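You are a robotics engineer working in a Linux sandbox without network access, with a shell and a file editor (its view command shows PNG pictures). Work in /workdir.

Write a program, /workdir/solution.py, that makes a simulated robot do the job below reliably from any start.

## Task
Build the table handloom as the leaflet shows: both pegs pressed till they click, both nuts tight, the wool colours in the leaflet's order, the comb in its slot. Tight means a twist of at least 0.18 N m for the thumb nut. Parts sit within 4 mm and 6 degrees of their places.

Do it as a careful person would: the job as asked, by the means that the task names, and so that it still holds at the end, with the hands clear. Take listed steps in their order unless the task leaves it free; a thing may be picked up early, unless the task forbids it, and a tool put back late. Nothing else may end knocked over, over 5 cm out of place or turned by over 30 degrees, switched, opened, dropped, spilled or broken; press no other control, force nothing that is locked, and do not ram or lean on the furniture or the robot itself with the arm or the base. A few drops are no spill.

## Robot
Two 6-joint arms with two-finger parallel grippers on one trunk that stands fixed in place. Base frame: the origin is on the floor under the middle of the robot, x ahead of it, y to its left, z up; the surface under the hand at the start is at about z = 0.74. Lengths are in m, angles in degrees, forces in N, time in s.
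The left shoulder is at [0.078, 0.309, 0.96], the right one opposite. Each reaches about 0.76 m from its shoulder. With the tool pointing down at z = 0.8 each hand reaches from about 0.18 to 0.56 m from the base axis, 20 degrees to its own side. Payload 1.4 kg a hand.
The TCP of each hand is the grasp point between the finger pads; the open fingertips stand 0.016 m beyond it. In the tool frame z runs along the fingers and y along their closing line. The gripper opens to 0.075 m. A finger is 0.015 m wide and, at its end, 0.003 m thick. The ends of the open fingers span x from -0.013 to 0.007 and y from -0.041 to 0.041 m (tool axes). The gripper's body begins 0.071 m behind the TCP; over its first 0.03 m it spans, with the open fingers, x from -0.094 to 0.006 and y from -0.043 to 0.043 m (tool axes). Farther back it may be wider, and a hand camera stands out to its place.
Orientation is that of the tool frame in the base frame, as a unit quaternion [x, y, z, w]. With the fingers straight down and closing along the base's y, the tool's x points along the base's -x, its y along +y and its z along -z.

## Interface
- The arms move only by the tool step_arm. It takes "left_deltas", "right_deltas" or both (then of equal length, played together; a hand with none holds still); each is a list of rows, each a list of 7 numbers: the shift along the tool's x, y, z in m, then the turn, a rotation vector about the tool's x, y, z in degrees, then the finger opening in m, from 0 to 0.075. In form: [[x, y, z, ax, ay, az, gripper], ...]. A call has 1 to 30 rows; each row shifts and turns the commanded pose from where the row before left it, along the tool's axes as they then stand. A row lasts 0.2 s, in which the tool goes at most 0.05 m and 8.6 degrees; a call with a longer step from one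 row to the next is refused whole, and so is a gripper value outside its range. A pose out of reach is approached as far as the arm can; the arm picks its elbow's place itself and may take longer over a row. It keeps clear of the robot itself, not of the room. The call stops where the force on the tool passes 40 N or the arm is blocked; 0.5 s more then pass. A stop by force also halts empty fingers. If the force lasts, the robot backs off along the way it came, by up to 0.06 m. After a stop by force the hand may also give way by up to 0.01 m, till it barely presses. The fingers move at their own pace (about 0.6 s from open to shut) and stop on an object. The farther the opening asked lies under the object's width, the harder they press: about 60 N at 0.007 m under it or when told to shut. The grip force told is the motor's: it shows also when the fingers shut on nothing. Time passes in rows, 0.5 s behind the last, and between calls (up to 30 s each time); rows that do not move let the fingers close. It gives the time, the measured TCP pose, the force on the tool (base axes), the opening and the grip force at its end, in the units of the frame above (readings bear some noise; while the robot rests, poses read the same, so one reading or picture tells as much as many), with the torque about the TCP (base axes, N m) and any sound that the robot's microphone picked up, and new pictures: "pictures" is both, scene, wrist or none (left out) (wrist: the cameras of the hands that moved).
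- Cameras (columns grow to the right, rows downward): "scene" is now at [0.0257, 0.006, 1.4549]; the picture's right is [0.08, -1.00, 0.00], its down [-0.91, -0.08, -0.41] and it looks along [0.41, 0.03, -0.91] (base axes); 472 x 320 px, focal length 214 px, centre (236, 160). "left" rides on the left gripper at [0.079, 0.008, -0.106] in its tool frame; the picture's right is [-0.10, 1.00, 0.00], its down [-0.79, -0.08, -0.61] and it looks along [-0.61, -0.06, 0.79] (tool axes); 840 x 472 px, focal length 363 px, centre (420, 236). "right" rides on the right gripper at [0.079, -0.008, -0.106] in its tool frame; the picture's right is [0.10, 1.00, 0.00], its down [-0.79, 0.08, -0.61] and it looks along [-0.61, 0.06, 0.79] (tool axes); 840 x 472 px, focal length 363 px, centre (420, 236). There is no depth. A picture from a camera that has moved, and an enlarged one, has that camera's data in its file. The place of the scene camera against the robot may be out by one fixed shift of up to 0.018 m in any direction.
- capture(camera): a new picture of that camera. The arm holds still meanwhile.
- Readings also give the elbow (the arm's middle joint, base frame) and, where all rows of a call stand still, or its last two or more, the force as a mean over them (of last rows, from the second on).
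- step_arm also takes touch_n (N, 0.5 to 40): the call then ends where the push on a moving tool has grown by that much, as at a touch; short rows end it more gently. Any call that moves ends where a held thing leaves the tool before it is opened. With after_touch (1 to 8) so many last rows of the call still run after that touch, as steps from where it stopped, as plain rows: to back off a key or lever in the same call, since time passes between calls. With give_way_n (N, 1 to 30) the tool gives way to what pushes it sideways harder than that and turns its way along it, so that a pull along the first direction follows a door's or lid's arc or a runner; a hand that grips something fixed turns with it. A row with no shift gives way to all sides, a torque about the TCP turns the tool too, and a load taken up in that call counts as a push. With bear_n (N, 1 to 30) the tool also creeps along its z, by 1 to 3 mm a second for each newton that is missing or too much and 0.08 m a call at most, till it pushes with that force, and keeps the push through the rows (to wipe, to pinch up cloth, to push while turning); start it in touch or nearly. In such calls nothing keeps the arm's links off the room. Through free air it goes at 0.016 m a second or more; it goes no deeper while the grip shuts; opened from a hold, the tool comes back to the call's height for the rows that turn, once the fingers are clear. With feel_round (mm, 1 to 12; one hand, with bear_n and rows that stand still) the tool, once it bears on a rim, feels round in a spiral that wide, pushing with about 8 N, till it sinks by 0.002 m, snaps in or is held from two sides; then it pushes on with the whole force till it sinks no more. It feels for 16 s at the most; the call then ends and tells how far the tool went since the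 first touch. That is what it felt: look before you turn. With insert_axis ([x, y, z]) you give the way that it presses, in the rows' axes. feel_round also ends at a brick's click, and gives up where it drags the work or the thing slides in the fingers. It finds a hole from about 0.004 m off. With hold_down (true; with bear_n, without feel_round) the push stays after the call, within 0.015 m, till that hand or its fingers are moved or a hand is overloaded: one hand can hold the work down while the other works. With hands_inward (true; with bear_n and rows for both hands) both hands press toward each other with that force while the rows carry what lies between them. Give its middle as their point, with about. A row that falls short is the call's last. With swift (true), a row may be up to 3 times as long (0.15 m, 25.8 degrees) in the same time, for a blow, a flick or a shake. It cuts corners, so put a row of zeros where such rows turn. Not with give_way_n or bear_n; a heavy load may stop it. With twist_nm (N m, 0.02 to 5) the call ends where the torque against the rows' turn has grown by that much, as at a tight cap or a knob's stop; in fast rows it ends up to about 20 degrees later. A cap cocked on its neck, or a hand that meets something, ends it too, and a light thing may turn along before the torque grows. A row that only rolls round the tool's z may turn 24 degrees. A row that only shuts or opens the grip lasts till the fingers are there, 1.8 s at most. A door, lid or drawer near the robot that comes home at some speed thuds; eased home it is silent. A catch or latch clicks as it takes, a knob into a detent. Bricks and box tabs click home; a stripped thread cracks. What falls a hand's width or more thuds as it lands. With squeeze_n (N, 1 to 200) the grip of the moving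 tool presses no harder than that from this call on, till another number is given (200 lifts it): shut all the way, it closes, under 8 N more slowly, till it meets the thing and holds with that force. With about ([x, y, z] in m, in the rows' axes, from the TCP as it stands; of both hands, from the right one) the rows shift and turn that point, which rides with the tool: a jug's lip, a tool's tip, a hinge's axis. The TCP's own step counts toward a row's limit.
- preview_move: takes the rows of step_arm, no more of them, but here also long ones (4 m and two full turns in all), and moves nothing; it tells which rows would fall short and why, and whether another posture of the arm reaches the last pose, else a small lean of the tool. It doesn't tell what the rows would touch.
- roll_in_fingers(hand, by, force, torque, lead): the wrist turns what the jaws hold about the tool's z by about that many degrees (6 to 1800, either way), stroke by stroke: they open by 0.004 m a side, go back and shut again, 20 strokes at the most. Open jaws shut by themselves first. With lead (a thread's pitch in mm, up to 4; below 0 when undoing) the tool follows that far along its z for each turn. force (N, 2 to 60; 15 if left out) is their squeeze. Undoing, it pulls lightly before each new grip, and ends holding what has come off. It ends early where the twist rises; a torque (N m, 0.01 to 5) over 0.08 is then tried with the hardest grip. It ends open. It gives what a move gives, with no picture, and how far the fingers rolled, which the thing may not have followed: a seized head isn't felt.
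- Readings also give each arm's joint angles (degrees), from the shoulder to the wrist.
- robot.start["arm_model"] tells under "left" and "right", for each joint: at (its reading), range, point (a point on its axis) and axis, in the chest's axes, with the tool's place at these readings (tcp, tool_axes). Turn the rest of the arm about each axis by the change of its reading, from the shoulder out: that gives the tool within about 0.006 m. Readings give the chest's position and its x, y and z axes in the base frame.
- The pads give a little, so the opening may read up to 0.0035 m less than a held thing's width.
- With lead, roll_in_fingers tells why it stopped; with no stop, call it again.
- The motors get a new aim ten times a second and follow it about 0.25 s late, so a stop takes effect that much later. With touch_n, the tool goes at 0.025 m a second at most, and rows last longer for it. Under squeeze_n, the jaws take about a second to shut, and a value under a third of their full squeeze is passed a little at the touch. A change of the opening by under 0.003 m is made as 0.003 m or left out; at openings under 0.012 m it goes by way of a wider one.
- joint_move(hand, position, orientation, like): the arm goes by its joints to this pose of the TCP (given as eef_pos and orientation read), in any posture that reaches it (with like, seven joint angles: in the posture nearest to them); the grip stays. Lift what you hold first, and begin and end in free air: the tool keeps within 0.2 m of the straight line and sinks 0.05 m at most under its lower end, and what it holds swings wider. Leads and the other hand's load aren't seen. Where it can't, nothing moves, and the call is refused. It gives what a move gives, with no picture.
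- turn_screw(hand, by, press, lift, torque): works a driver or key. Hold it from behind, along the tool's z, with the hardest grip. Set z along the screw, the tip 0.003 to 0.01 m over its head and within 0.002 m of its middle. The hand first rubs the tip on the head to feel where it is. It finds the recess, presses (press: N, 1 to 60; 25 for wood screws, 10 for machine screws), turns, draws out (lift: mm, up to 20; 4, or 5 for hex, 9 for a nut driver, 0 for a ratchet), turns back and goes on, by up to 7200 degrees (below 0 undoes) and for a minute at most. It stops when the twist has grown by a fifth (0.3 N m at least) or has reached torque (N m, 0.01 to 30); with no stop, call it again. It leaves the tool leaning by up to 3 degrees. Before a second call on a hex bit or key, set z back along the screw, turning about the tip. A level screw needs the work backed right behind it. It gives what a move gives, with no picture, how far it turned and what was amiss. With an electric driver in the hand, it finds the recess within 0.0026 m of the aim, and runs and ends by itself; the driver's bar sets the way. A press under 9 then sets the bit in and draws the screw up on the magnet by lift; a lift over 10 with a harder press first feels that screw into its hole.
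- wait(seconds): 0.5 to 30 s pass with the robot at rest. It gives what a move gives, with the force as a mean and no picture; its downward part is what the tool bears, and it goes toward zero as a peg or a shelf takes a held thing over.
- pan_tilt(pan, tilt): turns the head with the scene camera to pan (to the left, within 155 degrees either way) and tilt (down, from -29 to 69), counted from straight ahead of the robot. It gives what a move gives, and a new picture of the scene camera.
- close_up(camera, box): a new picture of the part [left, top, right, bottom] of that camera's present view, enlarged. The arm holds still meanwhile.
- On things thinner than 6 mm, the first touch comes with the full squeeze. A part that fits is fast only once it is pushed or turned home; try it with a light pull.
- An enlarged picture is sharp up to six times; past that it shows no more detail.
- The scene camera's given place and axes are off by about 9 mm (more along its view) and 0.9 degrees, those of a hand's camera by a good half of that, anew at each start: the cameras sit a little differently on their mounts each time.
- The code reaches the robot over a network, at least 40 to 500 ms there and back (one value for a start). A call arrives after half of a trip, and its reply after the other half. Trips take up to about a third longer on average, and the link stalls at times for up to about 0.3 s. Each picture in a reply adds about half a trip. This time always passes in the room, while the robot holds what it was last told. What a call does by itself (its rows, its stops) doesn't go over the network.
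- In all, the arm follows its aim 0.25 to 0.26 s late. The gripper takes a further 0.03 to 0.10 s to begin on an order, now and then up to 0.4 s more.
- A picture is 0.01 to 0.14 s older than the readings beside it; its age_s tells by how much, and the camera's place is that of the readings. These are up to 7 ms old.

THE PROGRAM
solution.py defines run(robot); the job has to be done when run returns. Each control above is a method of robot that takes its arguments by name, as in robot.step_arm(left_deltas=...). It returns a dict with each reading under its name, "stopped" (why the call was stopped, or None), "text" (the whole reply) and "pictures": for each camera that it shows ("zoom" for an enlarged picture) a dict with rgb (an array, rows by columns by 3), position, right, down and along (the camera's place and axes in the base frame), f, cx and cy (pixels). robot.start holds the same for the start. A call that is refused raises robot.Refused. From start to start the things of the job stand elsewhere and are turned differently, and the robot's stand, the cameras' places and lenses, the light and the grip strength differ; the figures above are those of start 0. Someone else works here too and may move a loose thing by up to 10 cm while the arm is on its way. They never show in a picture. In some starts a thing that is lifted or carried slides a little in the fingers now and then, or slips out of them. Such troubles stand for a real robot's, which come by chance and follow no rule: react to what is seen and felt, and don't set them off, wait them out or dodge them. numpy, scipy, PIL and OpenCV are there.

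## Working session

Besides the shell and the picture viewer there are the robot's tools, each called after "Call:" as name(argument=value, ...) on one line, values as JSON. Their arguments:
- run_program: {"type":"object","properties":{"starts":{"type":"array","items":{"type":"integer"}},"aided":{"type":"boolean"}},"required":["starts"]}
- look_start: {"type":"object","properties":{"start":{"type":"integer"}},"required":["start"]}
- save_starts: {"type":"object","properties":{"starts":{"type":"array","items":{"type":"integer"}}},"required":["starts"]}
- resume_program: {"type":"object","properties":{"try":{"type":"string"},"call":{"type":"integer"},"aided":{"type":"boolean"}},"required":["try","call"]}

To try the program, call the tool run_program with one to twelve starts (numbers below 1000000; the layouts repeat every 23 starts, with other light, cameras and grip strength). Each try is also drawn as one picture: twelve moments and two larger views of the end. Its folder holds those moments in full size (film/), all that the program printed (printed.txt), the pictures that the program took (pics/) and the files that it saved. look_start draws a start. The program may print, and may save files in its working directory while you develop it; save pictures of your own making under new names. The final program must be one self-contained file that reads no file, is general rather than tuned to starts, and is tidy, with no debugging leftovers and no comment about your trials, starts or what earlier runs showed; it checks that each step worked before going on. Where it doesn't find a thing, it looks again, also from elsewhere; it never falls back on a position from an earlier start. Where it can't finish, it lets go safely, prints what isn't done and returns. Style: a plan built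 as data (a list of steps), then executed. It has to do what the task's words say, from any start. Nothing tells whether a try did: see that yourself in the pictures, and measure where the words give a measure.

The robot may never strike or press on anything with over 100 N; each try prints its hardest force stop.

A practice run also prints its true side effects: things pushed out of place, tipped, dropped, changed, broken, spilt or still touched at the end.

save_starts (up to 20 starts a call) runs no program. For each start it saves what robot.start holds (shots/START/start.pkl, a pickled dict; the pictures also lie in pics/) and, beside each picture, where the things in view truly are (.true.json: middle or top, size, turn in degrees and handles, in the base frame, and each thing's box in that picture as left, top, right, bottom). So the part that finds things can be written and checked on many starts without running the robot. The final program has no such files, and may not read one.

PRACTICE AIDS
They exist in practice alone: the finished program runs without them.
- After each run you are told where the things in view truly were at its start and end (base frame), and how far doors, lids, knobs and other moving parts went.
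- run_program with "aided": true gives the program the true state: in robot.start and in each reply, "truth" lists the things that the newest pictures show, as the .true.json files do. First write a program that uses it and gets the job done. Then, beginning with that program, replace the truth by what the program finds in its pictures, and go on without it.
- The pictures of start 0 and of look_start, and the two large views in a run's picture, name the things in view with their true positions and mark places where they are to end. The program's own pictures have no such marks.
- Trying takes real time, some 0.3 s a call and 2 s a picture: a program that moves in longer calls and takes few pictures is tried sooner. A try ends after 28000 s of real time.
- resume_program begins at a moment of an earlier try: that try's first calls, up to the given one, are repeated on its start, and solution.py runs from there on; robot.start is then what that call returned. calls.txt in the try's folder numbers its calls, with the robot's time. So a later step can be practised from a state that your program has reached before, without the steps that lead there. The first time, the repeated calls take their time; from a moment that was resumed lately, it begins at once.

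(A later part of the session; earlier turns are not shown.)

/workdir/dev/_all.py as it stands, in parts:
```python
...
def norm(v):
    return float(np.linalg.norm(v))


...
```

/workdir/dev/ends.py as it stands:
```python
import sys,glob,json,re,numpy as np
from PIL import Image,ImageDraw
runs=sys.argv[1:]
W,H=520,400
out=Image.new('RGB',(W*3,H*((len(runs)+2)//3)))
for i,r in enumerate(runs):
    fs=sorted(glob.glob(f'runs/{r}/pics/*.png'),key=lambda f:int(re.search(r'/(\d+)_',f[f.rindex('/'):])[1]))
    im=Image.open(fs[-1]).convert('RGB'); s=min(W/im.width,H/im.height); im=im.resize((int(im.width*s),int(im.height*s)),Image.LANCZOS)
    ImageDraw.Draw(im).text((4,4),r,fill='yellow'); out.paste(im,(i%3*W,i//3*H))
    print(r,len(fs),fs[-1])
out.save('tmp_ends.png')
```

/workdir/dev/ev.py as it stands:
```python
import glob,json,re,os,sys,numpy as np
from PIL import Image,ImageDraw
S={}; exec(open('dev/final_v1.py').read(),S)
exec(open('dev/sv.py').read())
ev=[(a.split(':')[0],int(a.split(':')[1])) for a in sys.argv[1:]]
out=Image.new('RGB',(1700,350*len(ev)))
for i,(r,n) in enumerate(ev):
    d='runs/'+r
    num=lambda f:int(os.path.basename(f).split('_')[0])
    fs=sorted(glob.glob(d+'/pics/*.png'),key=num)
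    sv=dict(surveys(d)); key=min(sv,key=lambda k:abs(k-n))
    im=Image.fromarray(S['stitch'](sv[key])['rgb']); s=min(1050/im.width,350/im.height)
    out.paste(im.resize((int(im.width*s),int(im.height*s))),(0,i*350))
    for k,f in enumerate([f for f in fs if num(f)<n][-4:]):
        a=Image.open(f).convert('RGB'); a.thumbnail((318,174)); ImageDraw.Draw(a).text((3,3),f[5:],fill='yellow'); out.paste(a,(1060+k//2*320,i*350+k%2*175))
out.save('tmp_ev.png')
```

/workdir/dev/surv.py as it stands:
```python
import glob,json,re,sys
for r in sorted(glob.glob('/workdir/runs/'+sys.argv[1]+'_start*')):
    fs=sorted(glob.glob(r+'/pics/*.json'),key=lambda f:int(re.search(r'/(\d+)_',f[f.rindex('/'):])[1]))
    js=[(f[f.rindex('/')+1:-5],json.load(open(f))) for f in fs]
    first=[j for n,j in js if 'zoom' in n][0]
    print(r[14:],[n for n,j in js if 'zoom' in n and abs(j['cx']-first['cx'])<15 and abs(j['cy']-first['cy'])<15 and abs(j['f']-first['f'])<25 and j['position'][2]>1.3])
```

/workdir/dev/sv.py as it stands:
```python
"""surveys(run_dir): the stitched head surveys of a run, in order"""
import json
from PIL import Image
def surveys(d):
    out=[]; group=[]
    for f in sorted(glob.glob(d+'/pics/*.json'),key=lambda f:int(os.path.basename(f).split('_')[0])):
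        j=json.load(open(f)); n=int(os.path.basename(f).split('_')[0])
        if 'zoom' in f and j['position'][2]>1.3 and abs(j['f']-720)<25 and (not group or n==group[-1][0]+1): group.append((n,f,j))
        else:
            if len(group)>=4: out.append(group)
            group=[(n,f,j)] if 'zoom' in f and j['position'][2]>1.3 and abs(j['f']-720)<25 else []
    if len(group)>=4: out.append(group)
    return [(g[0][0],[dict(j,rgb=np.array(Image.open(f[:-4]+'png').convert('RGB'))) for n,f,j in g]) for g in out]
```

View /workdir/tmp_sheet.png

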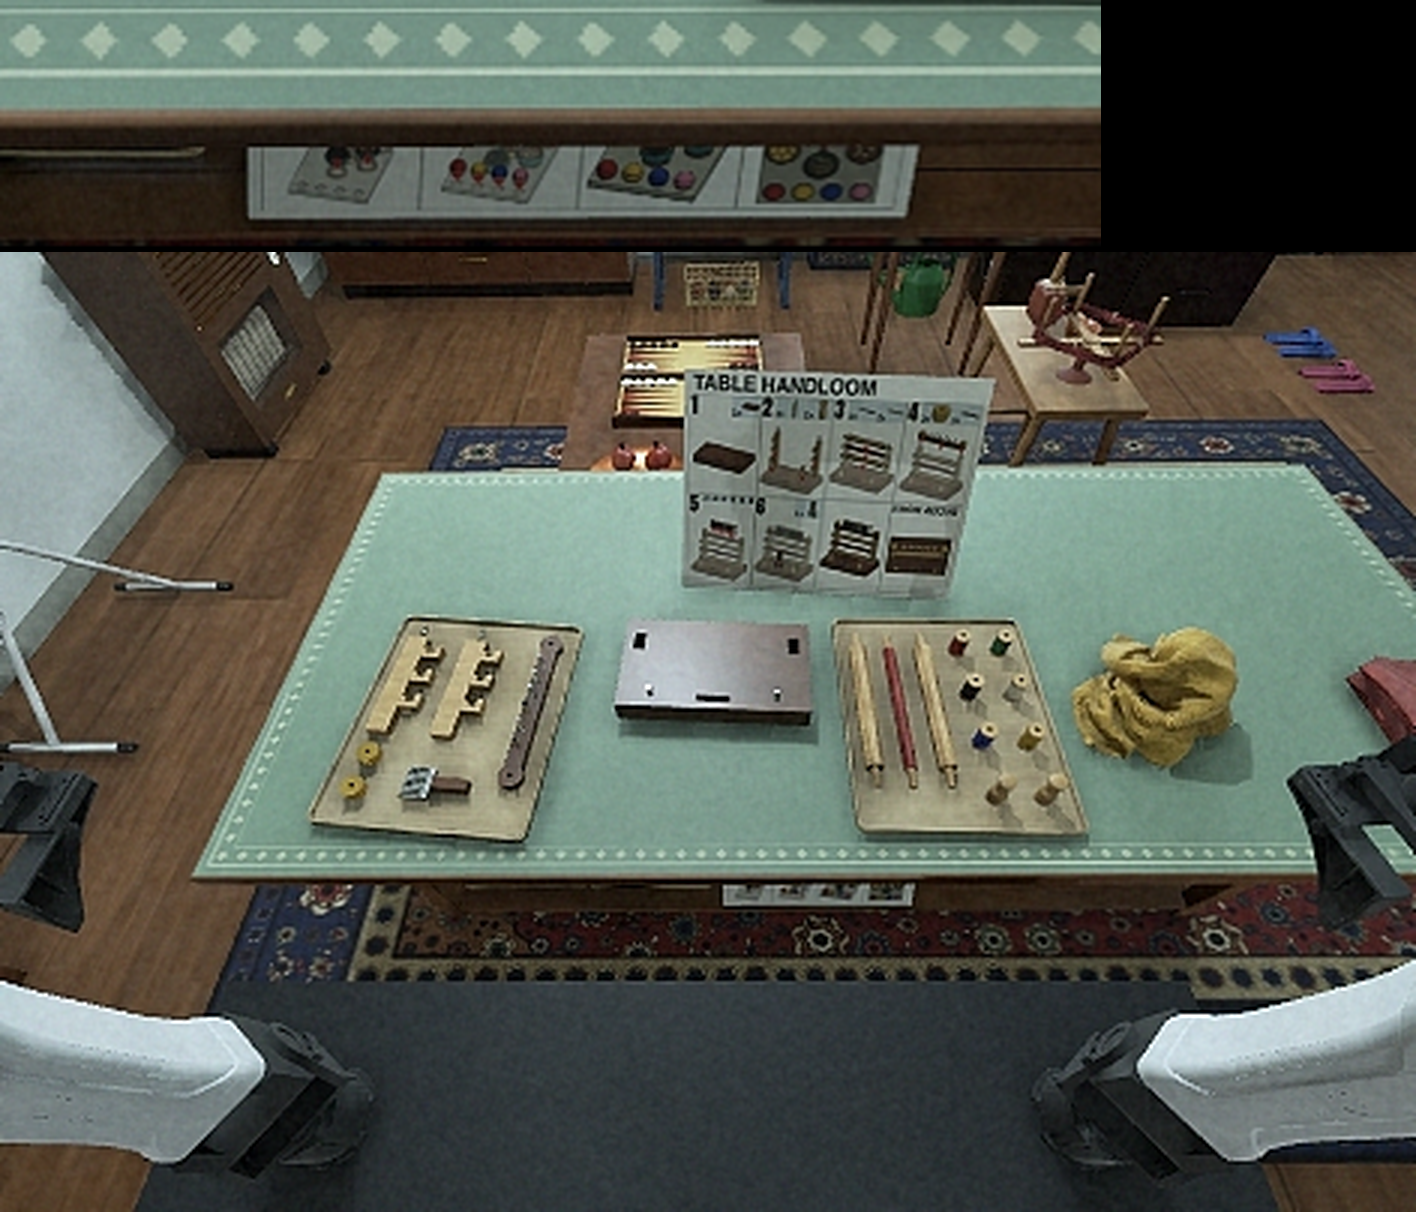

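Call:
run_program(starts=[941209,387324,542718,985124,801240,46014])

```text
start 941209: the program ran to its end; ended at 1965 s after 1447 calls; force stops 0; side effects: none; picture: runs/067_start941209/film.png
truly, at the start (base frame, m): loom base middle [0.61, 0.033, 0.767], turned -93.0 degrees; warp beam middle [0.507, -0.206, 0.757], turned 2.0 degrees; red heddle rod middle [0.509, -0.252, 0.754], turned 2.0 degrees; warp beam middle [0.511, -0.299, 0.757], turned 2.0 degrees; loom upright middle [0.576, 0.426, 0.754], turned -88.0 degrees; loom upright middle [0.574, 0.338, 0.754], turned -88.0 degrees; bobbin rail middle [0.535, 0.243, 0.766], turned -2.0 degrees; red wool bobbin middle [0.618, -0.348, 0.764], turned -88.0 degrees; blue wool bobbin middle [0.458, -0.355, 0.764], turned -88.0 degrees; cream wool bobbin middle [0.54, -0.412, 0.764], turned -88.0 degrees; green wool bobbin middle [0.62, -0.408, 0.764], turned -88.0 degrees; yellow wool bobbin middle [0.46, -0.415, 0.764], turned -88.0 degrees; black wool bobbin middle [0.538, -0.351, 0.764], turned -88.0 degrees; small beating comb middle [0.407, 0.337, 0.755], turned 178.0 degrees; warping peg middle [0.378, -0.358, 0.77], turned -88.0 degrees; thumb nut middle [0.396, 0.44, 0.755], turned -92.0 degrees
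truly, at the end (base frame, m): loom base middle [0.401, 0.001, 0.767], turned -90.0 degrees; warp beam middle [0.409, 0.0, 0.801], turned 91.0 degrees; red heddle rod middle [0.409, 0.0, 0.845], turned 91.0 degrees; warp beam middle [0.408, -0.001, 0.889], turned 91.0 degrees; loom upright middle [0.424, -0.109, 0.843], turned -90.0 degrees; loom upright middle [0.422, 0.111, 0.843], turned -90.0 degrees; bobbin rail middle [0.436, 0.001, 0.932], turned -89.0 degrees; red wool bobbin middle [0.436, 0.068, 0.944], turned -6.0 degrees; blue wool bobbin middle [0.436, 0.042, 0.944], turned -26.0 degrees; cream wool bobbin middle [0.436, 0.014, 0.944], turned 48.0 degrees; green wool bobbin middle [0.437, -0.013, 0.944], turned 22.0 degrees; yellow wool bobbin middle [0.437, -0.04, 0.944], turned 22.0 degrees; black wool bobbin middle [0.437, -0.067, 0.944], turned -31.0 degrees; small beating comb middle [0.339, -0.001, 0.789], turned -90.0 degrees; warping peg middle [0.341, 0.085, 0.8], turned -12.0 degrees; thumb nut middle [0.437, -0.108, 0.935], turned -133.0 degrees
The loom is built.

start 387324: the program ran to its end; ended at 2015 s after 1378 calls; force stops 0; side effects: none; picture: runs/067_start387324/film.png
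truly, at the start (base frame, m): loom base middle [0.582, 0.041, 0.767], turned -84.0 degrees; warp beam middle [0.483, -0.166, 0.757], turned 2.0 degrees; red heddle rod middle [0.484, -0.212, 0.754], turned 2.0 degrees; warp beam middle [0.486, -0.259, 0.757], turned 2.0 degrees; loom upright middle [0.549, 0.469, 0.754], turned -99.0 degrees; loom upright middle [0.529, 0.383, 0.754], turned -99.0 degrees; bobbin rail middle [0.473, 0.297, 0.766], turned -13.0 degrees; red wool bobbin middle [0.593, -0.308, 0.764], turned -88.0 degrees; blue wool bobbin middle [0.434, -0.315, 0.764], turned -88.0 degrees; cream wool bobbin middle [0.516, -0.372, 0.764], turned -88.0 degrees; yellow wool bobbin middle [0.436, -0.375, 0.764], turned -88.0 degrees; black wool bobbin middle [0.513, -0.311, 0.764], turned -88.0 degrees; small beating comb middle [0.366, 0.415, 0.755], turned 167.0 degrees; warping peg middle [0.354, -0.318, 0.77], turned -88.0 degrees; thumb nut middle [0.374, 0.518, 0.755], turned -103.0 degrees; warping peg middle [0.356, -0.378, 0.77], turned -88.0 degrees
truly, at the end (base frame, m): loom base middle [0.368, 0.02, 0.767], turned -89.0 degrees; warp beam middle [0.375, 0.02, 0.801], turned 90.0 degrees; red heddle rod middle [0.376, 0.019, 0.845], turned 90.0 degrees; warp beam middle [0.376, 0.019, 0.889], turned 90.0 degrees; loom upright middle [0.39, -0.089, 0.843], turned -89.0 degrees; loom upright middle [0.388, 0.131, 0.843], turned -90.0 degrees; bobbin rail middle [0.403, 0.02, 0.932], turned -90.0 degrees; red wool bobbin middle [0.403, 0.087, 0.944], turned -6.0 degrees; blue wool bobbin middle [0.403, 0.061, 0.944], turned 21.0 degrees; cream wool bobbin middle [0.403, 0.033, 0.944], turned -22.0 degrees; green wool bobbin middle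 [0.403, 0.007, 0.944], turned 21.0 degrees; yellow wool bobbin middle [0.403, -0.021, 0.944], turned 71.0 degrees; black wool bobbin middle [0.403, -0.047, 0.944], turned 69.0 degrees; small beating comb middle [0.306, 0.02, 0.789], turned -90.0 degrees; warping peg middle [0.307, 0.105, 0.8], turned -27.0 degrees; thumb nut middle [0.402, 0.131, 0.935], turned 172.0 degrees
The loom is built.

start 542718: the program ran to its end; ended at 1890 s after 1375 calls; force stops 0; side effects: none; picture: runs/067_start542718/film.png
truly, at the start (base frame, m): loom base middle [0.558, 0.05, 0.767], turned -74.0 degrees; warp beam middle [0.487, -0.175, 0.757], turned 4.0 degrees; red heddle rod middle [0.49, -0.221, 0.754], turned 4.0 degrees; warp beam middle [0.493, -0.268, 0.757], turned 4.0 degrees; loom upright middle [0.522, 0.456, 0.754], turned -83.0 degrees; loom upright middle [0.527, 0.368, 0.754], turned -83.0 degrees; bobbin rail middle [0.496, 0.27, 0.766], turned 3.0 degrees; red wool bobbin middle [0.602, -0.314, 0.764], turned -86.0 degrees; blue wool bobbin middle [0.442, -0.325, 0.764], turned -86.0 degrees; cream wool bobbin middle [0.526, -0.38, 0.764], turned -86.0 degrees; green wool bobbin middle [0.606, -0.375, 0.764], turned -86.0 degrees; yellow wool bobbin middle [0.446, -0.385, 0.764], turned -86.0 degrees; black wool bobbin middle [0.522, -0.32, 0.764], turned -86.0 degrees; small beating comb middle [0.361, 0.353, 0.755], turned -177.0 degrees; warping peg middle [0.362, -0.33, 0.77], turned -86.0 degrees; thumb nut middle [0.34, 0.455, 0.755], turned -87.0 degrees
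truly, at the end (base frame, m): loom base middle [0.381, 0.01, 0.767], turned -91.0 degrees; warp beam middle [0.388, 0.009, 0.801], turned 89.0 degrees; red heddle rod middle [0.389, 0.01, 0.845], turned 89.0 degrees; warp beam middle [0.388, 0.01, 0.889], turned 89.0 degrees; loom upright middle [0.4, -0.1, 0.843], turned -92.0 degrees; loom upright middle [0.404, 0.12, 0.843], turned -92.0 degrees; bobbin rail middle [0.416, 0.01, 0.932], turned -91.0 degrees; red wool bobbin middle [0.417, 0.077, 0.944], turned -7.0 degrees; blue wool bobbin middle [0.416, 0.051, 0.944], turned 31.0 degrees; cream wool bobbin middle [0.416, 0.023, 0.944], turned 76.0 degrees; green wool bobbin middle [0.416, -0.004, 0.944], turned 20.0 degrees; yellow wool bobbin middle [0.415, -0.031, 0.944], turned 48.0 degrees; black wool bobbin middle [0.415, -0.057, 0.944], turned -13.0 degrees; small beating comb middle [0.319, 0.011, 0.789], turned -91.0 degrees; warping peg middle [0.322, 0.097, 0.8], turned -12.0 degrees; thumb nut middle [0.413, -0.1, 0.935], turned -161.0 degrees
The loom is built.

start 985124: the program ran to its end; ended at 2087 s after 1411 calls; force stops 0; side effects: none; picture: runs/067_start985124/film.png
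truly, at the start (base frame, m): loom base middle [0.637, 0.07, 0.767], turned -75.0 degrees; warp beam middle [0.503, -0.149, 0.757], turned 3.0 degrees; red heddle rod middle [0.506, -0.196, 0.754], turned 3.0 degrees; warp beam middle [0.509, -0.242, 0.757], turned 3.0 degrees; loom upright middle [0.595, 0.473, 0.754], turned -86.0 degrees; loom upright middle [0.595, 0.384, 0.754], turned -86.0 degrees; bobbin rail middle [0.559, 0.288, 0.766], turned 0.0 degrees; red wool bobbin middle [0.617, -0.29, 0.764], turned -87.0 degrees; blue wool bobbin middle [0.457, -0.299, 0.764], turned -87.0 degrees; cream wool bobbin middle [0.541, -0.355, 0.764], turned -87.0 degrees; green wool bobbin middle [0.621, -0.35, 0.764], turned -87.0 degrees; yellow wool bobbin middle [0.461, -0.359, 0.764], turned -87.0 degrees; black wool bobbin middle [0.537, -0.294, 0.764], turned -87.0 degrees; small beating comb middle [0.429, 0.379, 0.755], turned 180.0 degrees; warping peg middle [0.377, -0.304, 0.77], turned -87.0 degrees; thumb nut middle [0.414, 0.482, 0.755], turned -90.0 degrees
truly, at the end (base frame, m): loom base middle [0.398, 0.036, 0.767], turned -91.0 degrees; warp beam middle [0.407, 0.037, 0.801], turned 89.0 degrees; red heddle rod middle [0.407, 0.038, 0.845], turned 89.0 degrees; warp beam middle [0.407, 0.037, 0.889], turned 88.0 degrees; loom upright middle [0.417, -0.074, 0.843], turned -92.0 degrees; loom upright middle [0.423, 0.146, 0.843], turned -92.0 degrees; bobbin rail middle [0.434, 0.035, 0.932], turned -91.0 degrees; red wool bobbin middle [0.435, 0.103, 0.944], turned -23.0 degrees; blue wool bobbin middle [0.434, 0.075, 0.944], turned -38.0 degrees; cream wool bobbin middle [0.434, 0.048, 0.944], turned -21.0 degrees; green wool bobbin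 middle [0.433, 0.022, 0.944], turned 22.0 degrees; yellow wool bobbin middle [0.433, -0.006, 0.944], turned -21.0 degrees; black wool bobbin middle [0.432, -0.032, 0.944], turned 67.0 degrees; small beating comb middle [0.336, 0.038, 0.789], turned -92.0 degrees; warping peg middle [0.341, 0.123, 0.801], turned 17.0 degrees; thumb nut middle [0.43, -0.074, 0.935], turned -164.0 degrees
The loom is built.

start 801240: the program ran to its end; ended at 1960 s after 1455 calls; force stops 0; side effects: none; picture: runs/067_start801240/film.png
truly, at the start (base frame, m): loom base middle [0.547, 0.066, 0.767], turned -75.0 degrees; warp beam middle [0.506, -0.177, 0.757], turned -4.0 degrees; red heddle rod middle [0.503, -0.224, 0.754], turned -4.0 degrees; warp beam middle [0.499, -0.27, 0.757], turned -4.0 degrees; loom upright middle [0.539, 0.462, 0.754], turned -88.0 degrees; loom upright middle [0.536, 0.373, 0.754], turned -88.0 degrees; bobbin rail middle [0.496, 0.279, 0.766], turned -2.0 degrees; red wool bobbin middle [0.6, -0.332, 0.764], turned -94.0 degrees; blue wool bobbin middle [0.44, -0.32, 0.764], turned -94.0 degrees; cream wool bobbin middle [0.516, -0.386, 0.764], turned -94.0 degrees; green wool bobbin middle [0.595, -0.392, 0.764], turned -94.0 degrees; yellow wool bobbin middle [0.436, -0.38, 0.764], turned -94.0 degrees; black wool bobbin middle [0.52, -0.326, 0.764], turned -94.0 degrees; small beating comb middle [0.369, 0.374, 0.755], turned 178.0 degrees; warping peg middle [0.361, -0.314, 0.77], turned -94.0 degrees; thumb nut middle [0.359, 0.478, 0.755], turned -92.0 degrees
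truly, at the end (base frame, m): loom base middle [0.373, 0.021, 0.767], turned -91.0 degrees; warp beam middle [0.381, 0.02, 0.801], turned 89.0 degrees; red heddle rod middle [0.382, 0.021, 0.845], turned 89.0 degrees; warp beam middle [0.381, 0.021, 0.889], turned 89.0 degrees; loom upright middle [0.393, -0.089, 0.843], turned -91.0 degrees; loom upright middle [0.397, 0.131, 0.843], turned -92.0 degrees; bobbin rail middle [0.409, 0.02, 0.932], turned -91.0 degrees; red wool bobbin middle [0.41, 0.087, 0.944], turned -22.0 degrees; blue wool bobbin middle [0.409, 0.06, 0.944], turned 55.0 degrees; cream wool bobbin middle [0.409, 0.034, 0.944], turned 27.0 degrees; green wool bobbin middle [0.408, 0.006, 0.944], turned 23.0 degrees; yellow wool bobbin middle [0.407, -0.02, 0.944], turned -24.0 degrees; black wool bobbin middle [0.407, -0.048, 0.944], turned -22.0 degrees; small beating comb middle [0.311, 0.023, 0.79], turned -91.0 degrees; warping peg middle [0.315, 0.107, 0.8], turned -6.0 degrees; thumb nut middle [0.41, 0.131, 0.935], turned -153.0 degrees
The loom is built.

start 46014: the program ran to its end; ended at 2054 s after 1435 calls; force stops 0; side effects: none; picture: runs/067_start46014/film.png
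truly, at the start (base frame, m): loom base middle [0.55, 0.074, 0.767], turned -79.0 degrees; warp beam middle [0.484, -0.154, 0.757], turned 0.0 degrees; red heddle rod middle [0.484, -0.2, 0.754], turned 0.0 degrees; warp beam middle [0.485, -0.247, 0.757], turned 0.0 degrees; loom upright middle [0.531, 0.471, 0.754], turned -90.0 degrees; loom upright middle [0.526, 0.383, 0.754], turned -90.0 degrees; bobbin rail middle [0.484, 0.289, 0.766], turned -4.0 degrees; red wool bobbin middle [0.59, -0.3, 0.764], turned -90.0 degrees; blue wool bobbin middle [0.43, -0.301, 0.764], turned -90.0 degrees; cream wool bobbin middle [0.511, -0.361, 0.764], turned -90.0 degrees; green wool bobbin middle [0.591, -0.36, 0.764], turned -90.0 degrees; yellow wool bobbin middle [0.431, -0.361, 0.764], turned -90.0 degrees; black wool bobbin middle [0.51, -0.3, 0.764], turned -90.0 degrees; small beating comb middle [0.36, 0.387, 0.755], turned 176.0 degrees; warping peg middle [0.35, -0.302, 0.77], turned -90.0 degrees; thumb nut middle [0.351, 0.491, 0.755], turned -94.0 degrees
truly, at the end (base frame, m): loom base middle [0.37, 0.032, 0.767], turned -92.0 degrees; warp beam middle [0.377, 0.032, 0.801], turned 88.0 degrees; red heddle rod middle [0.378, 0.03, 0.845], turned 88.0 degrees; warp beam middle [0.379, 0.031, 0.889], turned 88.0 degrees; loom upright middle [0.387, -0.079, 0.843], turned -92.0 degrees; loom upright middle [0.396, 0.141, 0.843], turned -93.0 degrees; bobbin rail middle [0.405, 0.03, 0.932], turned -93.0 degrees; red wool bobbin middle [0.408, 0.097, 0.944], turned -77.0 degrees; blue wool bobbin middle [0.406, 0.07, 0.944], turned 61.0 degrees; cream wool bobbin middle [0.406, 0.043, 0.944], turned -23.0 degrees; green wool bobbin middle [0.404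, 0.017, 0.944], turned 20.0 degrees; yellow wool bobbin middle [0.403, -0.011, 0.944], turned 65.0 degrees; black wool bobbin middle [0.402, -0.038, 0.944], turned 62.0 degrees; small beating comb middle [0.308, 0.034, 0.789], turned -93.0 degrees; warping peg middle [0.314, 0.119, 0.8], turned -1.0 degrees; thumb nut middle [0.41, 0.14, 0.935], turned -173.0 degrees
The loom is built.
```

```bash
cd /workdir && python dev/ends.py $(ls runs | grep '^067_') >/dev/null; python dev/surv.py 067; tail -n 1 dev/mem.log; python - <<'E'
import numpy as np
# true end positions (mm) copied from the reports: base x,y,turn | beam,heddle,beam | uprights R,L | rail | red..black | comb | peg | nut
D={283943:"383 71 -92|391 71 391 72 391 71 401 -40 407 181 418 70 420 137 418 110 419 84 417 56 416 30 416 2 321 72 325 158 414 -40",
920032:"369 9 -93|376 9 376 7 376 7 385 -102 395 118 404 7 407 74 406 47 405 20 403 -7 402 -33 401 -60 307 11 313 97 409 117",
3463:"397 -40 -88|404 -41 404 -42 405 -41 422 -149 415 70 432 -39 429 28 430 1 431 -26 432 -52 432 -80 434 -106 335 -43 334 43 435 -149",
598020:"354 -70 -90|361 -69 362 -69 362 -71 375 -180 376 40 389 -70 389 -3 389 -30 389 -56 389 -84 389 -111 389 -138 292 -70 294 15 389 -180",
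150494:"401 -6 -89|408 -6 408 -5 408 -7 424 -116 420 105 436 -6 435 61 435 35 436 7 436 -20 436 -47 436 -74 338 -8 339 78 434 105",
69030:"378 -52 -90|385 -53 386 -53 385 -53 400 -162 398 57 413 -52 412 15 412 -12 412 -38 413 -65 413 -93 413 -120 316 -52 317 32 412 57",
941209:"401 1 -90|409 0 409 0 408 -1 424 -109 422 111 436 1 436 68 436 42 436 14 437 -13 437 -40 437 -67 339 -1 341 85 437 -108",
387324:"368 20 -89|375 20 376 19 376 19 390 -89 388 131 403 20 403 87 403 61 403 33 403 7 403 -21 403 -47 306 20 307 105 402 131",
542718:"381 10 -91|388 9 389 10 388 10 400 -100 404 120 416 10 417 77 416 51 416 23 416 -4 415 -31 415 -57 319 11 322 97 413 -100",
985124:"398 36 -91|407 37 407 38 407 37 417 -74 423 146 434 35 435 103 434 75 434 48 433 22 433 -6 432 -32 336 38 341 123 430 -74",
801240:"373 21 -91|381 20 382 21 381 21 393 -89 397 131 409 20 410 87 409 60 409 34 408 6 407 -20 407 -48 311 23 315 107 410 131",
46014:"370 32 -92|377 32 378 30 379 31 387 -79 396 141 405 30 408 97 406 70 406 43 404 17 403 -11 402 -38 308 34 314 119 410 140"}
for n,s in D.items():
    b,p=(np.array(t.split(),float) for t in s.split('|')); a=np.radians(b[2]+90); P=(p.reshape(-1,2)-b[:2])@[[np.cos(a),-np.sin(a)],[np.sin(a),np.cos(a)]]
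    G=np.array([(8,0)]*3+[(21.5,-110),(21.5,110),(35,0)]+[(35,27*(2.5-k)) for k in range(6)]+[(-62,0),(-60,85),(35,110*np.sign(P[-1,1]))])
    print(n,'worst offset %.1f mm'%np.linalg.norm(P-G,axis=1).max())
E
```

```text
067_start387324 ['007_zoom']
067_start46014 ['007_zoom']
067_start542718 ['007_zoom']
067_start801240 ['007_zoom']
067_start941209 ['007_zoom', '093_zoom']
067_start985124 ['007_zoom']
13:32:49 avail=3530 oom=1 PID:0 
283943 worst offset 1.6 mm
920032 worst offset 1.9 mm
3463 worst offset 2.5 mm
598020 worst offset 1.4 mm
150494 worst offset 1.6 mm
69030 worst offset 1.8 mm
941209 worst offset 2.2 mm
387324 worst offset 1.6 mm
542718 worst offset 1.3 mm
985124 worst offset 2.4 mm
801240 worst offset 1.2 mm
46014 worst offset 1.7 mm
```

View /workdir/tmp_ends.png

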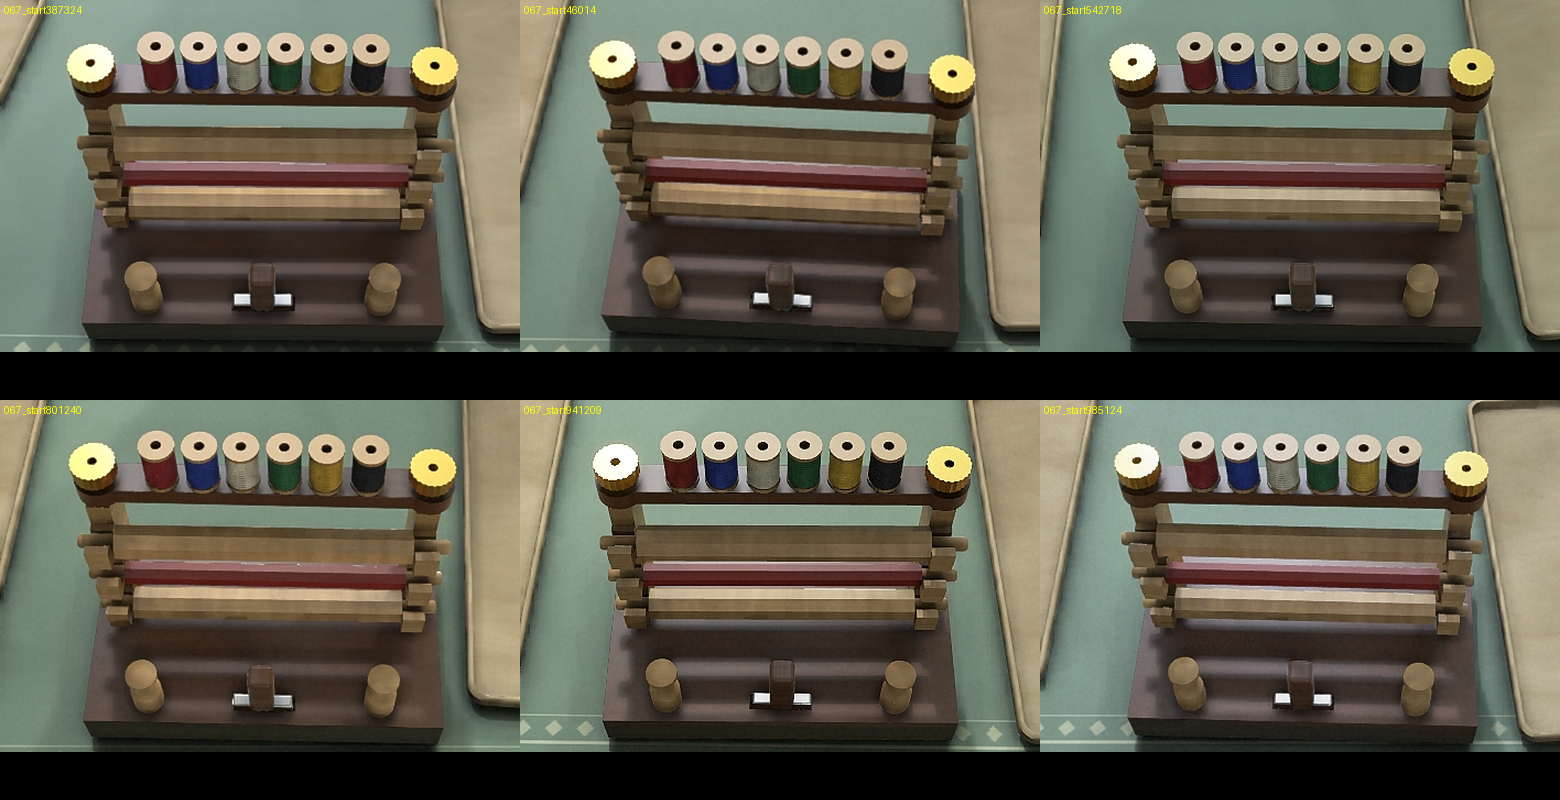

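```bash
cd /workdir && python dev/ev.py 067_start941209:93
```

```text
(no output)
```

View /workdir/tmp_ev.png

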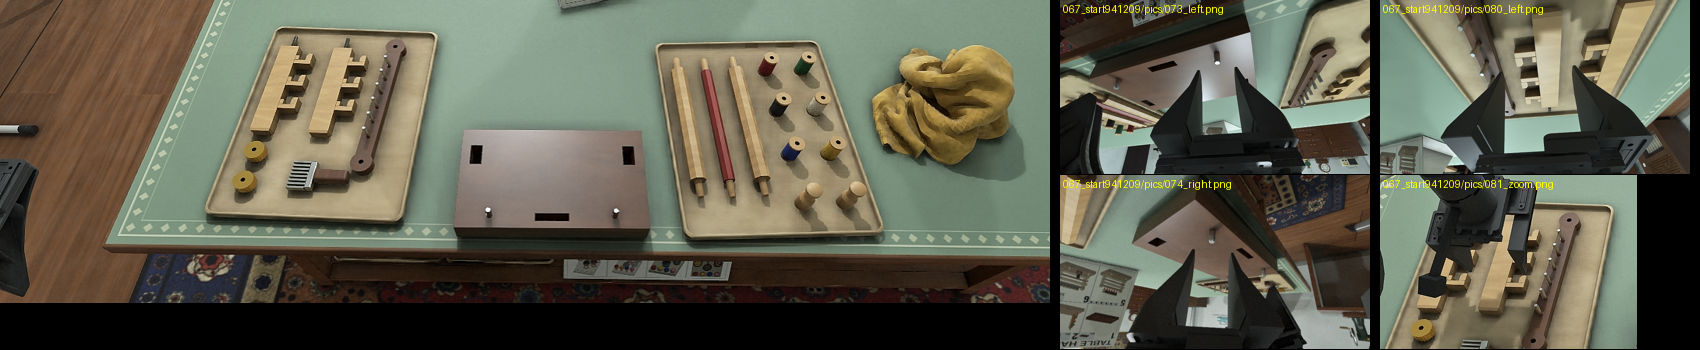

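Call:
run_program(starts=[704160,377700,980531,80473,238739,172953])

```text
start 704160: the program ran to its end; ended at 1858 s after 1412 calls; force stops 0; side effects: none; picture: runs/068_start704160/film.png
truly, at the start (base frame, m): loom base middle [0.641, 0.067, 0.767], turned -87.0 degrees; warp beam middle [0.535, -0.159, 0.757], turned 5.0 degrees; red heddle rod middle [0.539, -0.206, 0.754], turned 5.0 degrees; warp beam middle [0.543, -0.252, 0.757], turned 5.0 degrees; loom upright middle [0.592, 0.465, 0.754], turned -87.0 degrees; loom upright middle [0.59, 0.377, 0.754], turned -87.0 degrees; bobbin rail middle [0.552, 0.281, 0.766], turned -1.0 degrees; red wool bobbin middle [0.652, -0.298, 0.764], turned -85.0 degrees; blue wool bobbin middle [0.492, -0.31, 0.764], turned -85.0 degrees; cream wool bobbin middle [0.577, -0.364, 0.764], turned -85.0 degrees; green wool bobbin middle [0.657, -0.358, 0.764], turned -85.0 degrees; yellow wool bobbin middle [0.497, -0.371, 0.764], turned -85.0 degrees; black wool bobbin middle [0.572, -0.304, 0.764], turned -85.0 degrees; small beating comb middle [0.424, 0.375, 0.755], turned 179.0 degrees; warping peg middle [0.413, -0.317, 0.77], turned -85.0 degrees; thumb nut middle [0.411, 0.478, 0.755], turned -91.0 degrees
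truly, at the end (base frame, m): loom base middle [0.403, 0.024, 0.767], turned -91.0 degrees; warp beam middle [0.411, 0.023, 0.801], turned 89.0 degrees; red heddle rod middle [0.41, 0.023, 0.845], turned 89.0 degrees; warp beam middle [0.411, 0.024, 0.889], turned 89.0 degrees; loom upright middle [0.422, -0.086, 0.843], turned -91.0 degrees; loom upright middle [0.426, 0.134, 0.843], turned -91.0 degrees; bobbin rail middle [0.438, 0.023, 0.932], turned -91.0 degrees; red wool bobbin middle [0.439, 0.091, 0.944], turned -23.0 degrees; blue wool bobbin middle [0.439, 0.064, 0.944], turned 36.0 degrees; cream wool bobbin middle [0.438, 0.037, 0.944], turned 66.0 degrees; green wool bobbin middle [0.437, 0.01, 0.944], turned 21.0 degrees; yellow wool bobbin middle [0.437, -0.017, 0.944], turned 80.0 degrees; black wool bobbin middle [0.437, -0.044, 0.944], turned 33.0 degrees; small beating comb middle [0.341, 0.026, 0.789], turned -92.0 degrees; warping peg middle [0.345, 0.111, 0.8], turned -10.0 degrees; thumb nut middle [0.435, -0.086, 0.935], turned -135.0 degrees
The loom is built.

start 377700: the program ran to its end; ended at 2061 s after 1430 calls; force stops 0; side effects: none; picture: runs/068_start377700/film.png
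truly, at the start (base frame, m): loom base middle [0.581, 0.04, 0.767], turned -94.0 degrees; warp beam middle [0.456, -0.154, 0.757], turned -1.0 degrees; red heddle rod middle [0.455, -0.2, 0.754], turned -1.0 degrees; warp beam middle [0.454, -0.247, 0.757], turned -1.0 degrees; loom upright middle [0.558, 0.467, 0.754], turned -91.0 degrees; loom upright middle [0.55, 0.379, 0.754], turned -91.0 degrees; bobbin rail middle [0.506, 0.286, 0.766], turned -5.0 degrees; red wool bobbin middle [0.558, -0.303, 0.764], turned -91.0 degrees; blue wool bobbin middle [0.398, -0.299, 0.764], turned -91.0 degrees; cream wool bobbin middle [0.476, -0.362, 0.764], turned -91.0 degrees; green wool bobbin middle [0.556, -0.364, 0.764], turned -91.0 degrees; yellow wool bobbin middle [0.396, -0.36, 0.764], turned -91.0 degrees; black wool bobbin middle [0.478, -0.301, 0.764], turned -91.0 degrees; small beating comb middle [0.384, 0.388, 0.755], turned 175.0 degrees; warping peg middle [0.318, -0.297, 0.77], turned -91.0 degrees; thumb nut middle [0.378, 0.491, 0.755], turned -95.0 degrees
truly, at the end (base frame, m): loom base middle [0.37, 0.036, 0.767], turned -91.0 degrees; warp beam middle [0.379, 0.034, 0.801], turned 89.0 degrees; red heddle rod middle [0.378, 0.034, 0.845], turned 89.0 degrees; warp beam middle [0.379, 0.034, 0.889], turned 89.0 degrees; loom upright middle [0.39, -0.074, 0.843], turned -91.0 degrees; loom upright middle [0.393, 0.145, 0.843], turned -91.0 degrees; bobbin rail middle [0.406, 0.035, 0.932], turned -91.0 degrees; red wool bobbin middle [0.407, 0.102, 0.944], turned -2.0 degrees; blue wool bobbin middle [0.406, 0.075, 0.944], turned 68.0 degrees; cream wool bobbin middle [0.405, 0.048, 0.944], turned -23.0 degrees; green wool bobbin middle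 [0.405, 0.021, 0.944], turned 21.0 degrees; yellow wool bobbin middle [0.405, -0.006, 0.944], turned 43.0 degrees; black wool bobbin middle [0.405, -0.033, 0.944], turned 43.0 degrees; small beating comb middle [0.309, 0.036, 0.789], turned -92.0 degrees; warping peg middle [0.312, 0.121, 0.801], turned -1.0 degrees; thumb nut middle [0.407, 0.144, 0.935], turned 150.0 degrees
The loom is built.

start 980531: the program ran to its end; ended at 2044 s after 1461 calls; force stops 0; side effects: none; picture: runs/068_start980531/film.png
truly, at the start (base frame, m): loom base middle [0.551, 0.029, 0.767], turned -91.0 degrees; warp beam middle [0.478, -0.201, 0.757], turned 4.0 degrees; red heddle rod middle [0.481, -0.247, 0.754], turned 4.0 degrees; warp beam middle [0.484, -0.293, 0.757], turned 4.0 degrees; loom upright middle [0.527, 0.419, 0.754], turned -82.0 degrees; loom upright middle [0.534, 0.331, 0.754], turned -82.0 degrees; bobbin rail middle [0.505, 0.232, 0.766], turned 4.0 degrees; red wool bobbin middle [0.592, -0.341, 0.764], turned -86.0 degrees; blue wool bobbin middle [0.433, -0.351, 0.764], turned -86.0 degrees; cream wool bobbin middle [0.516, -0.406, 0.764], turned -86.0 degrees; green wool bobbin middle [0.596, -0.401, 0.764], turned -86.0 degrees; yellow wool bobbin middle [0.437, -0.411, 0.764], turned -86.0 degrees; black wool bobbin middle [0.513, -0.346, 0.764], turned -86.0 degrees; small beating comb middle [0.368, 0.312, 0.755], turned -176.0 degrees; warping peg middle [0.353, -0.356, 0.77], turned -86.0 degrees; thumb nut middle [0.346, 0.414, 0.755], turned -86.0 degrees
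truly, at the end (base frame, m): loom base middle [0.367, 0.003, 0.767], turned -90.0 degrees; warp beam middle [0.374, 0.003, 0.801], turned 90.0 degrees; red heddle rod middle [0.374, 0.003, 0.845], turned 90.0 degrees; warp beam middle [0.375, 0.003, 0.889], turned 90.0 degrees; loom upright middle [0.388, -0.107, 0.843], turned -90.0 degrees; loom upright middle [0.388, 0.113, 0.843], turned -91.0 degrees; bobbin rail middle [0.402, 0.002, 0.932], turned -90.0 degrees; red wool bobbin middle [0.401, 0.069, 0.944], turned 8.0 degrees; blue wool bobbin middle [0.401, 0.042, 0.944], turned 77.0 degrees; cream wool bobbin middle [0.401, 0.016, 0.944], turned -14.0 degrees; green wool bobbin middle [0.402, -0.012, 0.944], turned 19.0 degrees; yellow wool bobbin middle [0.401, -0.038, 0.944], turned 94.0 degrees; black wool bobbin middle [0.401, -0.065, 0.944], turned 65.0 degrees; small beating comb middle [0.305, 0.002, 0.79], turned -90.0 degrees; warping peg middle [0.307, 0.088, 0.8], turned -11.0 degrees; thumb nut middle [0.401, -0.107, 0.935], turned -161.0 degrees
The loom is built.

start 80473: the program ran to its end; ended at 2540 s after 1648 calls; force stops 0; side effects: none; picture: runs/068_start80473/film.png
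truly, at the start (base frame, m): loom base middle [0.533, 0.017, 0.767], turned -87.0 degrees; warp beam middle [0.452, -0.213, 0.757], turned 3.0 degrees; red heddle rod middle [0.455, -0.26, 0.754], turned 3.0 degrees; warp beam middle [0.457, -0.306, 0.757], turned 3.0 degrees; loom upright middle [0.517, 0.414, 0.754], turned -87.0 degrees; loom upright middle [0.516, 0.326, 0.754], turned -87.0 degrees; bobbin rail middle [0.479, 0.23, 0.766], turned -1.0 degrees; blue wool bobbin middle [0.405, -0.363, 0.764], turned -87.0 degrees; cream wool bobbin middle [0.488, -0.419, 0.764], turned -87.0 degrees; green wool bobbin middle [0.568, -0.415, 0.764], turned -87.0 degrees; yellow wool bobbin middle [0.408, -0.423, 0.764], turned -87.0 degrees; black wool bobbin middle [0.485, -0.358, 0.764], turned -87.0 degrees; small beating comb middle [0.35, 0.322, 0.755], turned 179.0 degrees; warping peg middle [0.325, -0.367, 0.77], turned -87.0 degrees; thumb nut middle [0.337, 0.426, 0.755], turned -91.0 degrees; warping peg middle [0.329, -0.427, 0.77], turned -87.0 degrees
truly, at the end (base frame, m): loom base middle [0.359, 0.013, 0.767], turned -90.0 degrees; warp beam middle [0.368, 0.013, 0.801], turned 90.0 degrees; red heddle rod middle [0.367, 0.013, 0.845], turned 90.0 degrees; warp beam middle [0.368, 0.014, 0.889], turned 90.0 degrees; loom upright middle [0.381, -0.097, 0.843], turned -90.0 degrees; loom upright middle [0.381, 0.123, 0.843], turned -91.0 degrees; bobbin rail middle [0.395, 0.012, 0.932], turned -90.0 degrees; red wool bobbin middle [0.394, 0.079, 0.944], turned -7.0 degrees; blue wool bobbin middle [0.394, 0.053, 0.944], turned 69.0 degrees; cream wool bobbin middle [0.394, 0.026, 0.944], turned 93.0 degrees; green wool bobbin middle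 [0.395, -0.001, 0.944], turned 0.0 degrees; yellow wool bobbin middle [0.395, -0.028, 0.944], turned 22.0 degrees; black wool bobbin middle [0.394, -0.055, 0.944], turned 49.0 degrees; small beating comb middle [0.298, 0.013, 0.789], turned -91.0 degrees; warping peg middle [0.299, 0.098, 0.8], turned -12.0 degrees; thumb nut middle [0.394, 0.123, 0.935], turned 178.0 degrees
The loom is built.

start 238739: the program ran to its end; ended at 2049 s after 1567 calls; force stops 0; side effects: none; picture: runs/068_start238739/film.png
truly, at the start (base frame, m): loom base middle [0.527, 0.018, 0.767], turned -102.0 degrees; warp beam middle [0.494, -0.213, 0.757], turned -10.0 degrees; red heddle rod middle [0.486, -0.259, 0.754], turned -10.0 degrees; warp beam middle [0.479, -0.305, 0.757], turned -10.0 degrees; loom upright middle [0.55, 0.434, 0.754], turned -86.0 degrees; loom upright middle [0.551, 0.346, 0.754], turned -86.0 degrees; bobbin rail middle [0.515, 0.249, 0.766], turned 0.0 degrees; red wool bobbin middle [0.573, -0.375, 0.764], turned -100.0 degrees; blue wool bobbin middle [0.415, -0.349, 0.764], turned -100.0 degrees; cream wool bobbin middle [0.484, -0.422, 0.764], turned -100.0 degrees; green wool bobbin middle [0.563, -0.435, 0.764], turned -100.0 degrees; yellow wool bobbin middle [0.405, -0.409, 0.764], turned -100.0 degrees; black wool bobbin middle [0.494, -0.362, 0.764], turned -100.0 degrees; small beating comb middle [0.385, 0.339, 0.755], turned -180.0 degrees; warping peg middle [0.336, -0.336, 0.77], turned -100.0 degrees; thumb nut middle [0.369, 0.442, 0.755], turned -90.0 degrees
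truly, at the end (base frame, m): loom base middle [0.364, 0.005, 0.767], turned -92.0 degrees; warp beam middle [0.372, 0.003, 0.801], turned 88.0 degrees; red heddle rod middle [0.371, 0.005, 0.845], turned 88.0 degrees; warp beam middle [0.371, 0.004, 0.889], turned 88.0 degrees; loom upright middle [0.381, -0.106, 0.843], turned -92.0 degrees; loom upright middle [0.389, 0.114, 0.843], turned -93.0 degrees; bobbin rail middle [0.399, 0.004, 0.932], turned -92.0 degrees; red wool bobbin middle [0.401, 0.071, 0.944], turned 6.0 degrees; blue wool bobbin middle [0.4, 0.044, 0.944], turned 50.0 degrees; cream wool bobbin middle [0.399, 0.017, 0.944], turned -12.0 degrees; green wool bobbin middle [0.398, -0.01, 0.944], turned 33.0 degrees; yellow wool bobbin middle [0.397, -0.037, 0.944], turned 65.0 degrees; black wool bobbin middle [0.396, -0.064, 0.944], turned 65.0 degrees; small beating comb middle [0.302, 0.007, 0.789], turned -93.0 degrees; warping peg middle [0.307, 0.092, 0.8], turned -11.0 degrees; thumb nut middle [0.394, -0.106, 0.935], turned -165.0 degrees
The loom is built.

start 172953: the program ran to its end; ended at 2017 s after 1389 calls; force stops 0; side effects: none; picture: runs/068_start172953/film.png
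truly, at the start (base frame, m): loom base middle [0.572, -0.034, 0.767], turned -92.0 degrees; warp beam middle [0.463, -0.275, 0.757], turned 6.0 degrees; red heddle rod middle [0.469, -0.322, 0.754], turned 6.0 degrees; warp beam middle [0.474, -0.368, 0.757], turned 6.0 degrees; loom upright middle [0.518, 0.365, 0.754], turned -80.0 degrees; loom upright middle [0.527, 0.277, 0.754], turned -80.0 degrees; bobbin rail middle [0.5, 0.177, 0.766], turned 6.0 degrees; red wool bobbin middle [0.584, -0.41, 0.764], turned -84.0 degrees; blue wool bobbin middle [0.425, -0.428, 0.764], turned -84.0 degrees; cream wool bobbin middle [0.512, -0.479, 0.764], turned -84.0 degrees; yellow wool bobbin middle [0.432, -0.488, 0.764], turned -84.0 degrees; black wool bobbin middle [0.505, -0.419, 0.764], turned -84.0 degrees; small beating comb middle [0.362, 0.255, 0.755], turned -174.0 degrees; warping peg middle [0.346, -0.437, 0.77], turned -84.0 degrees; thumb nut middle [0.337, 0.356, 0.755], turned -84.0 degrees; warping peg middle [0.353, -0.497, 0.77], turned -84.0 degrees
truly, at the end (base frame, m): loom base middle [0.374, -0.034, 0.767], turned -88.0 degrees; warp beam middle [0.381, -0.032, 0.801], turned 92.0 degrees; red heddle rod middle [0.382, -0.035, 0.845], turned 92.0 degrees; warp beam middle [0.382, -0.035, 0.889], turned 92.0 degrees; loom upright middle [0.399, -0.142, 0.843], turned -88.0 degrees; loom upright middle [0.391, 0.076, 0.843], turned -88.0 degrees; bobbin rail middle [0.409, -0.032, 0.932], turned -88.0 degrees; red wool bobbin middle [0.406, 0.036, 0.944], turned 9.0 degrees; blue wool bobbin middle [0.407, 0.008, 0.944], turned 54.0 degrees; cream wool bobbin middle [0.408, -0.019, 0.944], turned -7.0 degrees; green wool bobbin middle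 [0.409, -0.046, 0.944], turned 54.0 degrees; yellow wool bobbin middle [0.41, -0.073, 0.944], turned 39.0 degrees; black wool bobbin middle [0.411, -0.1, 0.944], turned 53.0 degrees; small beating comb middle [0.312, -0.036, 0.789], turned -89.0 degrees; warping peg middle [0.311, 0.049, 0.8], turned -51.0 degrees; thumb nut middle [0.413, -0.142, 0.935], turned -122.0 degrees
The loom is built.
```

```bash
cd /workdir && cmp solution.py dev/final_v3.py && echo "solution.py = v3"; python dev/ends.py $(ls runs | grep '^068_') >/dev/null; python dev/surv.py 068; tail -n 1 dev/mem.log; cat runs/06[678]_*/printed.txt | sort | uniq -c
```

```text
solution.py = v3
068_start172953 ['008_zoom']
068_start238739 ['007_zoom', '755_zoom', '1500_zoom']
068_start377700 ['007_zoom']
068_start704160 ['008_zoom', '461_zoom']
068_start80473 ['008_zoom', '109_zoom', '133_zoom', '491_zoom', '695_zoom', '1397_zoom', '1596_zoom', '1604_zoom', '1612_zoom', '1620_zoom']
068_start980531 ['007_zoom']
14:19:56 avail=3538 oom=1 PID:0 
     18 The loom is built.
```

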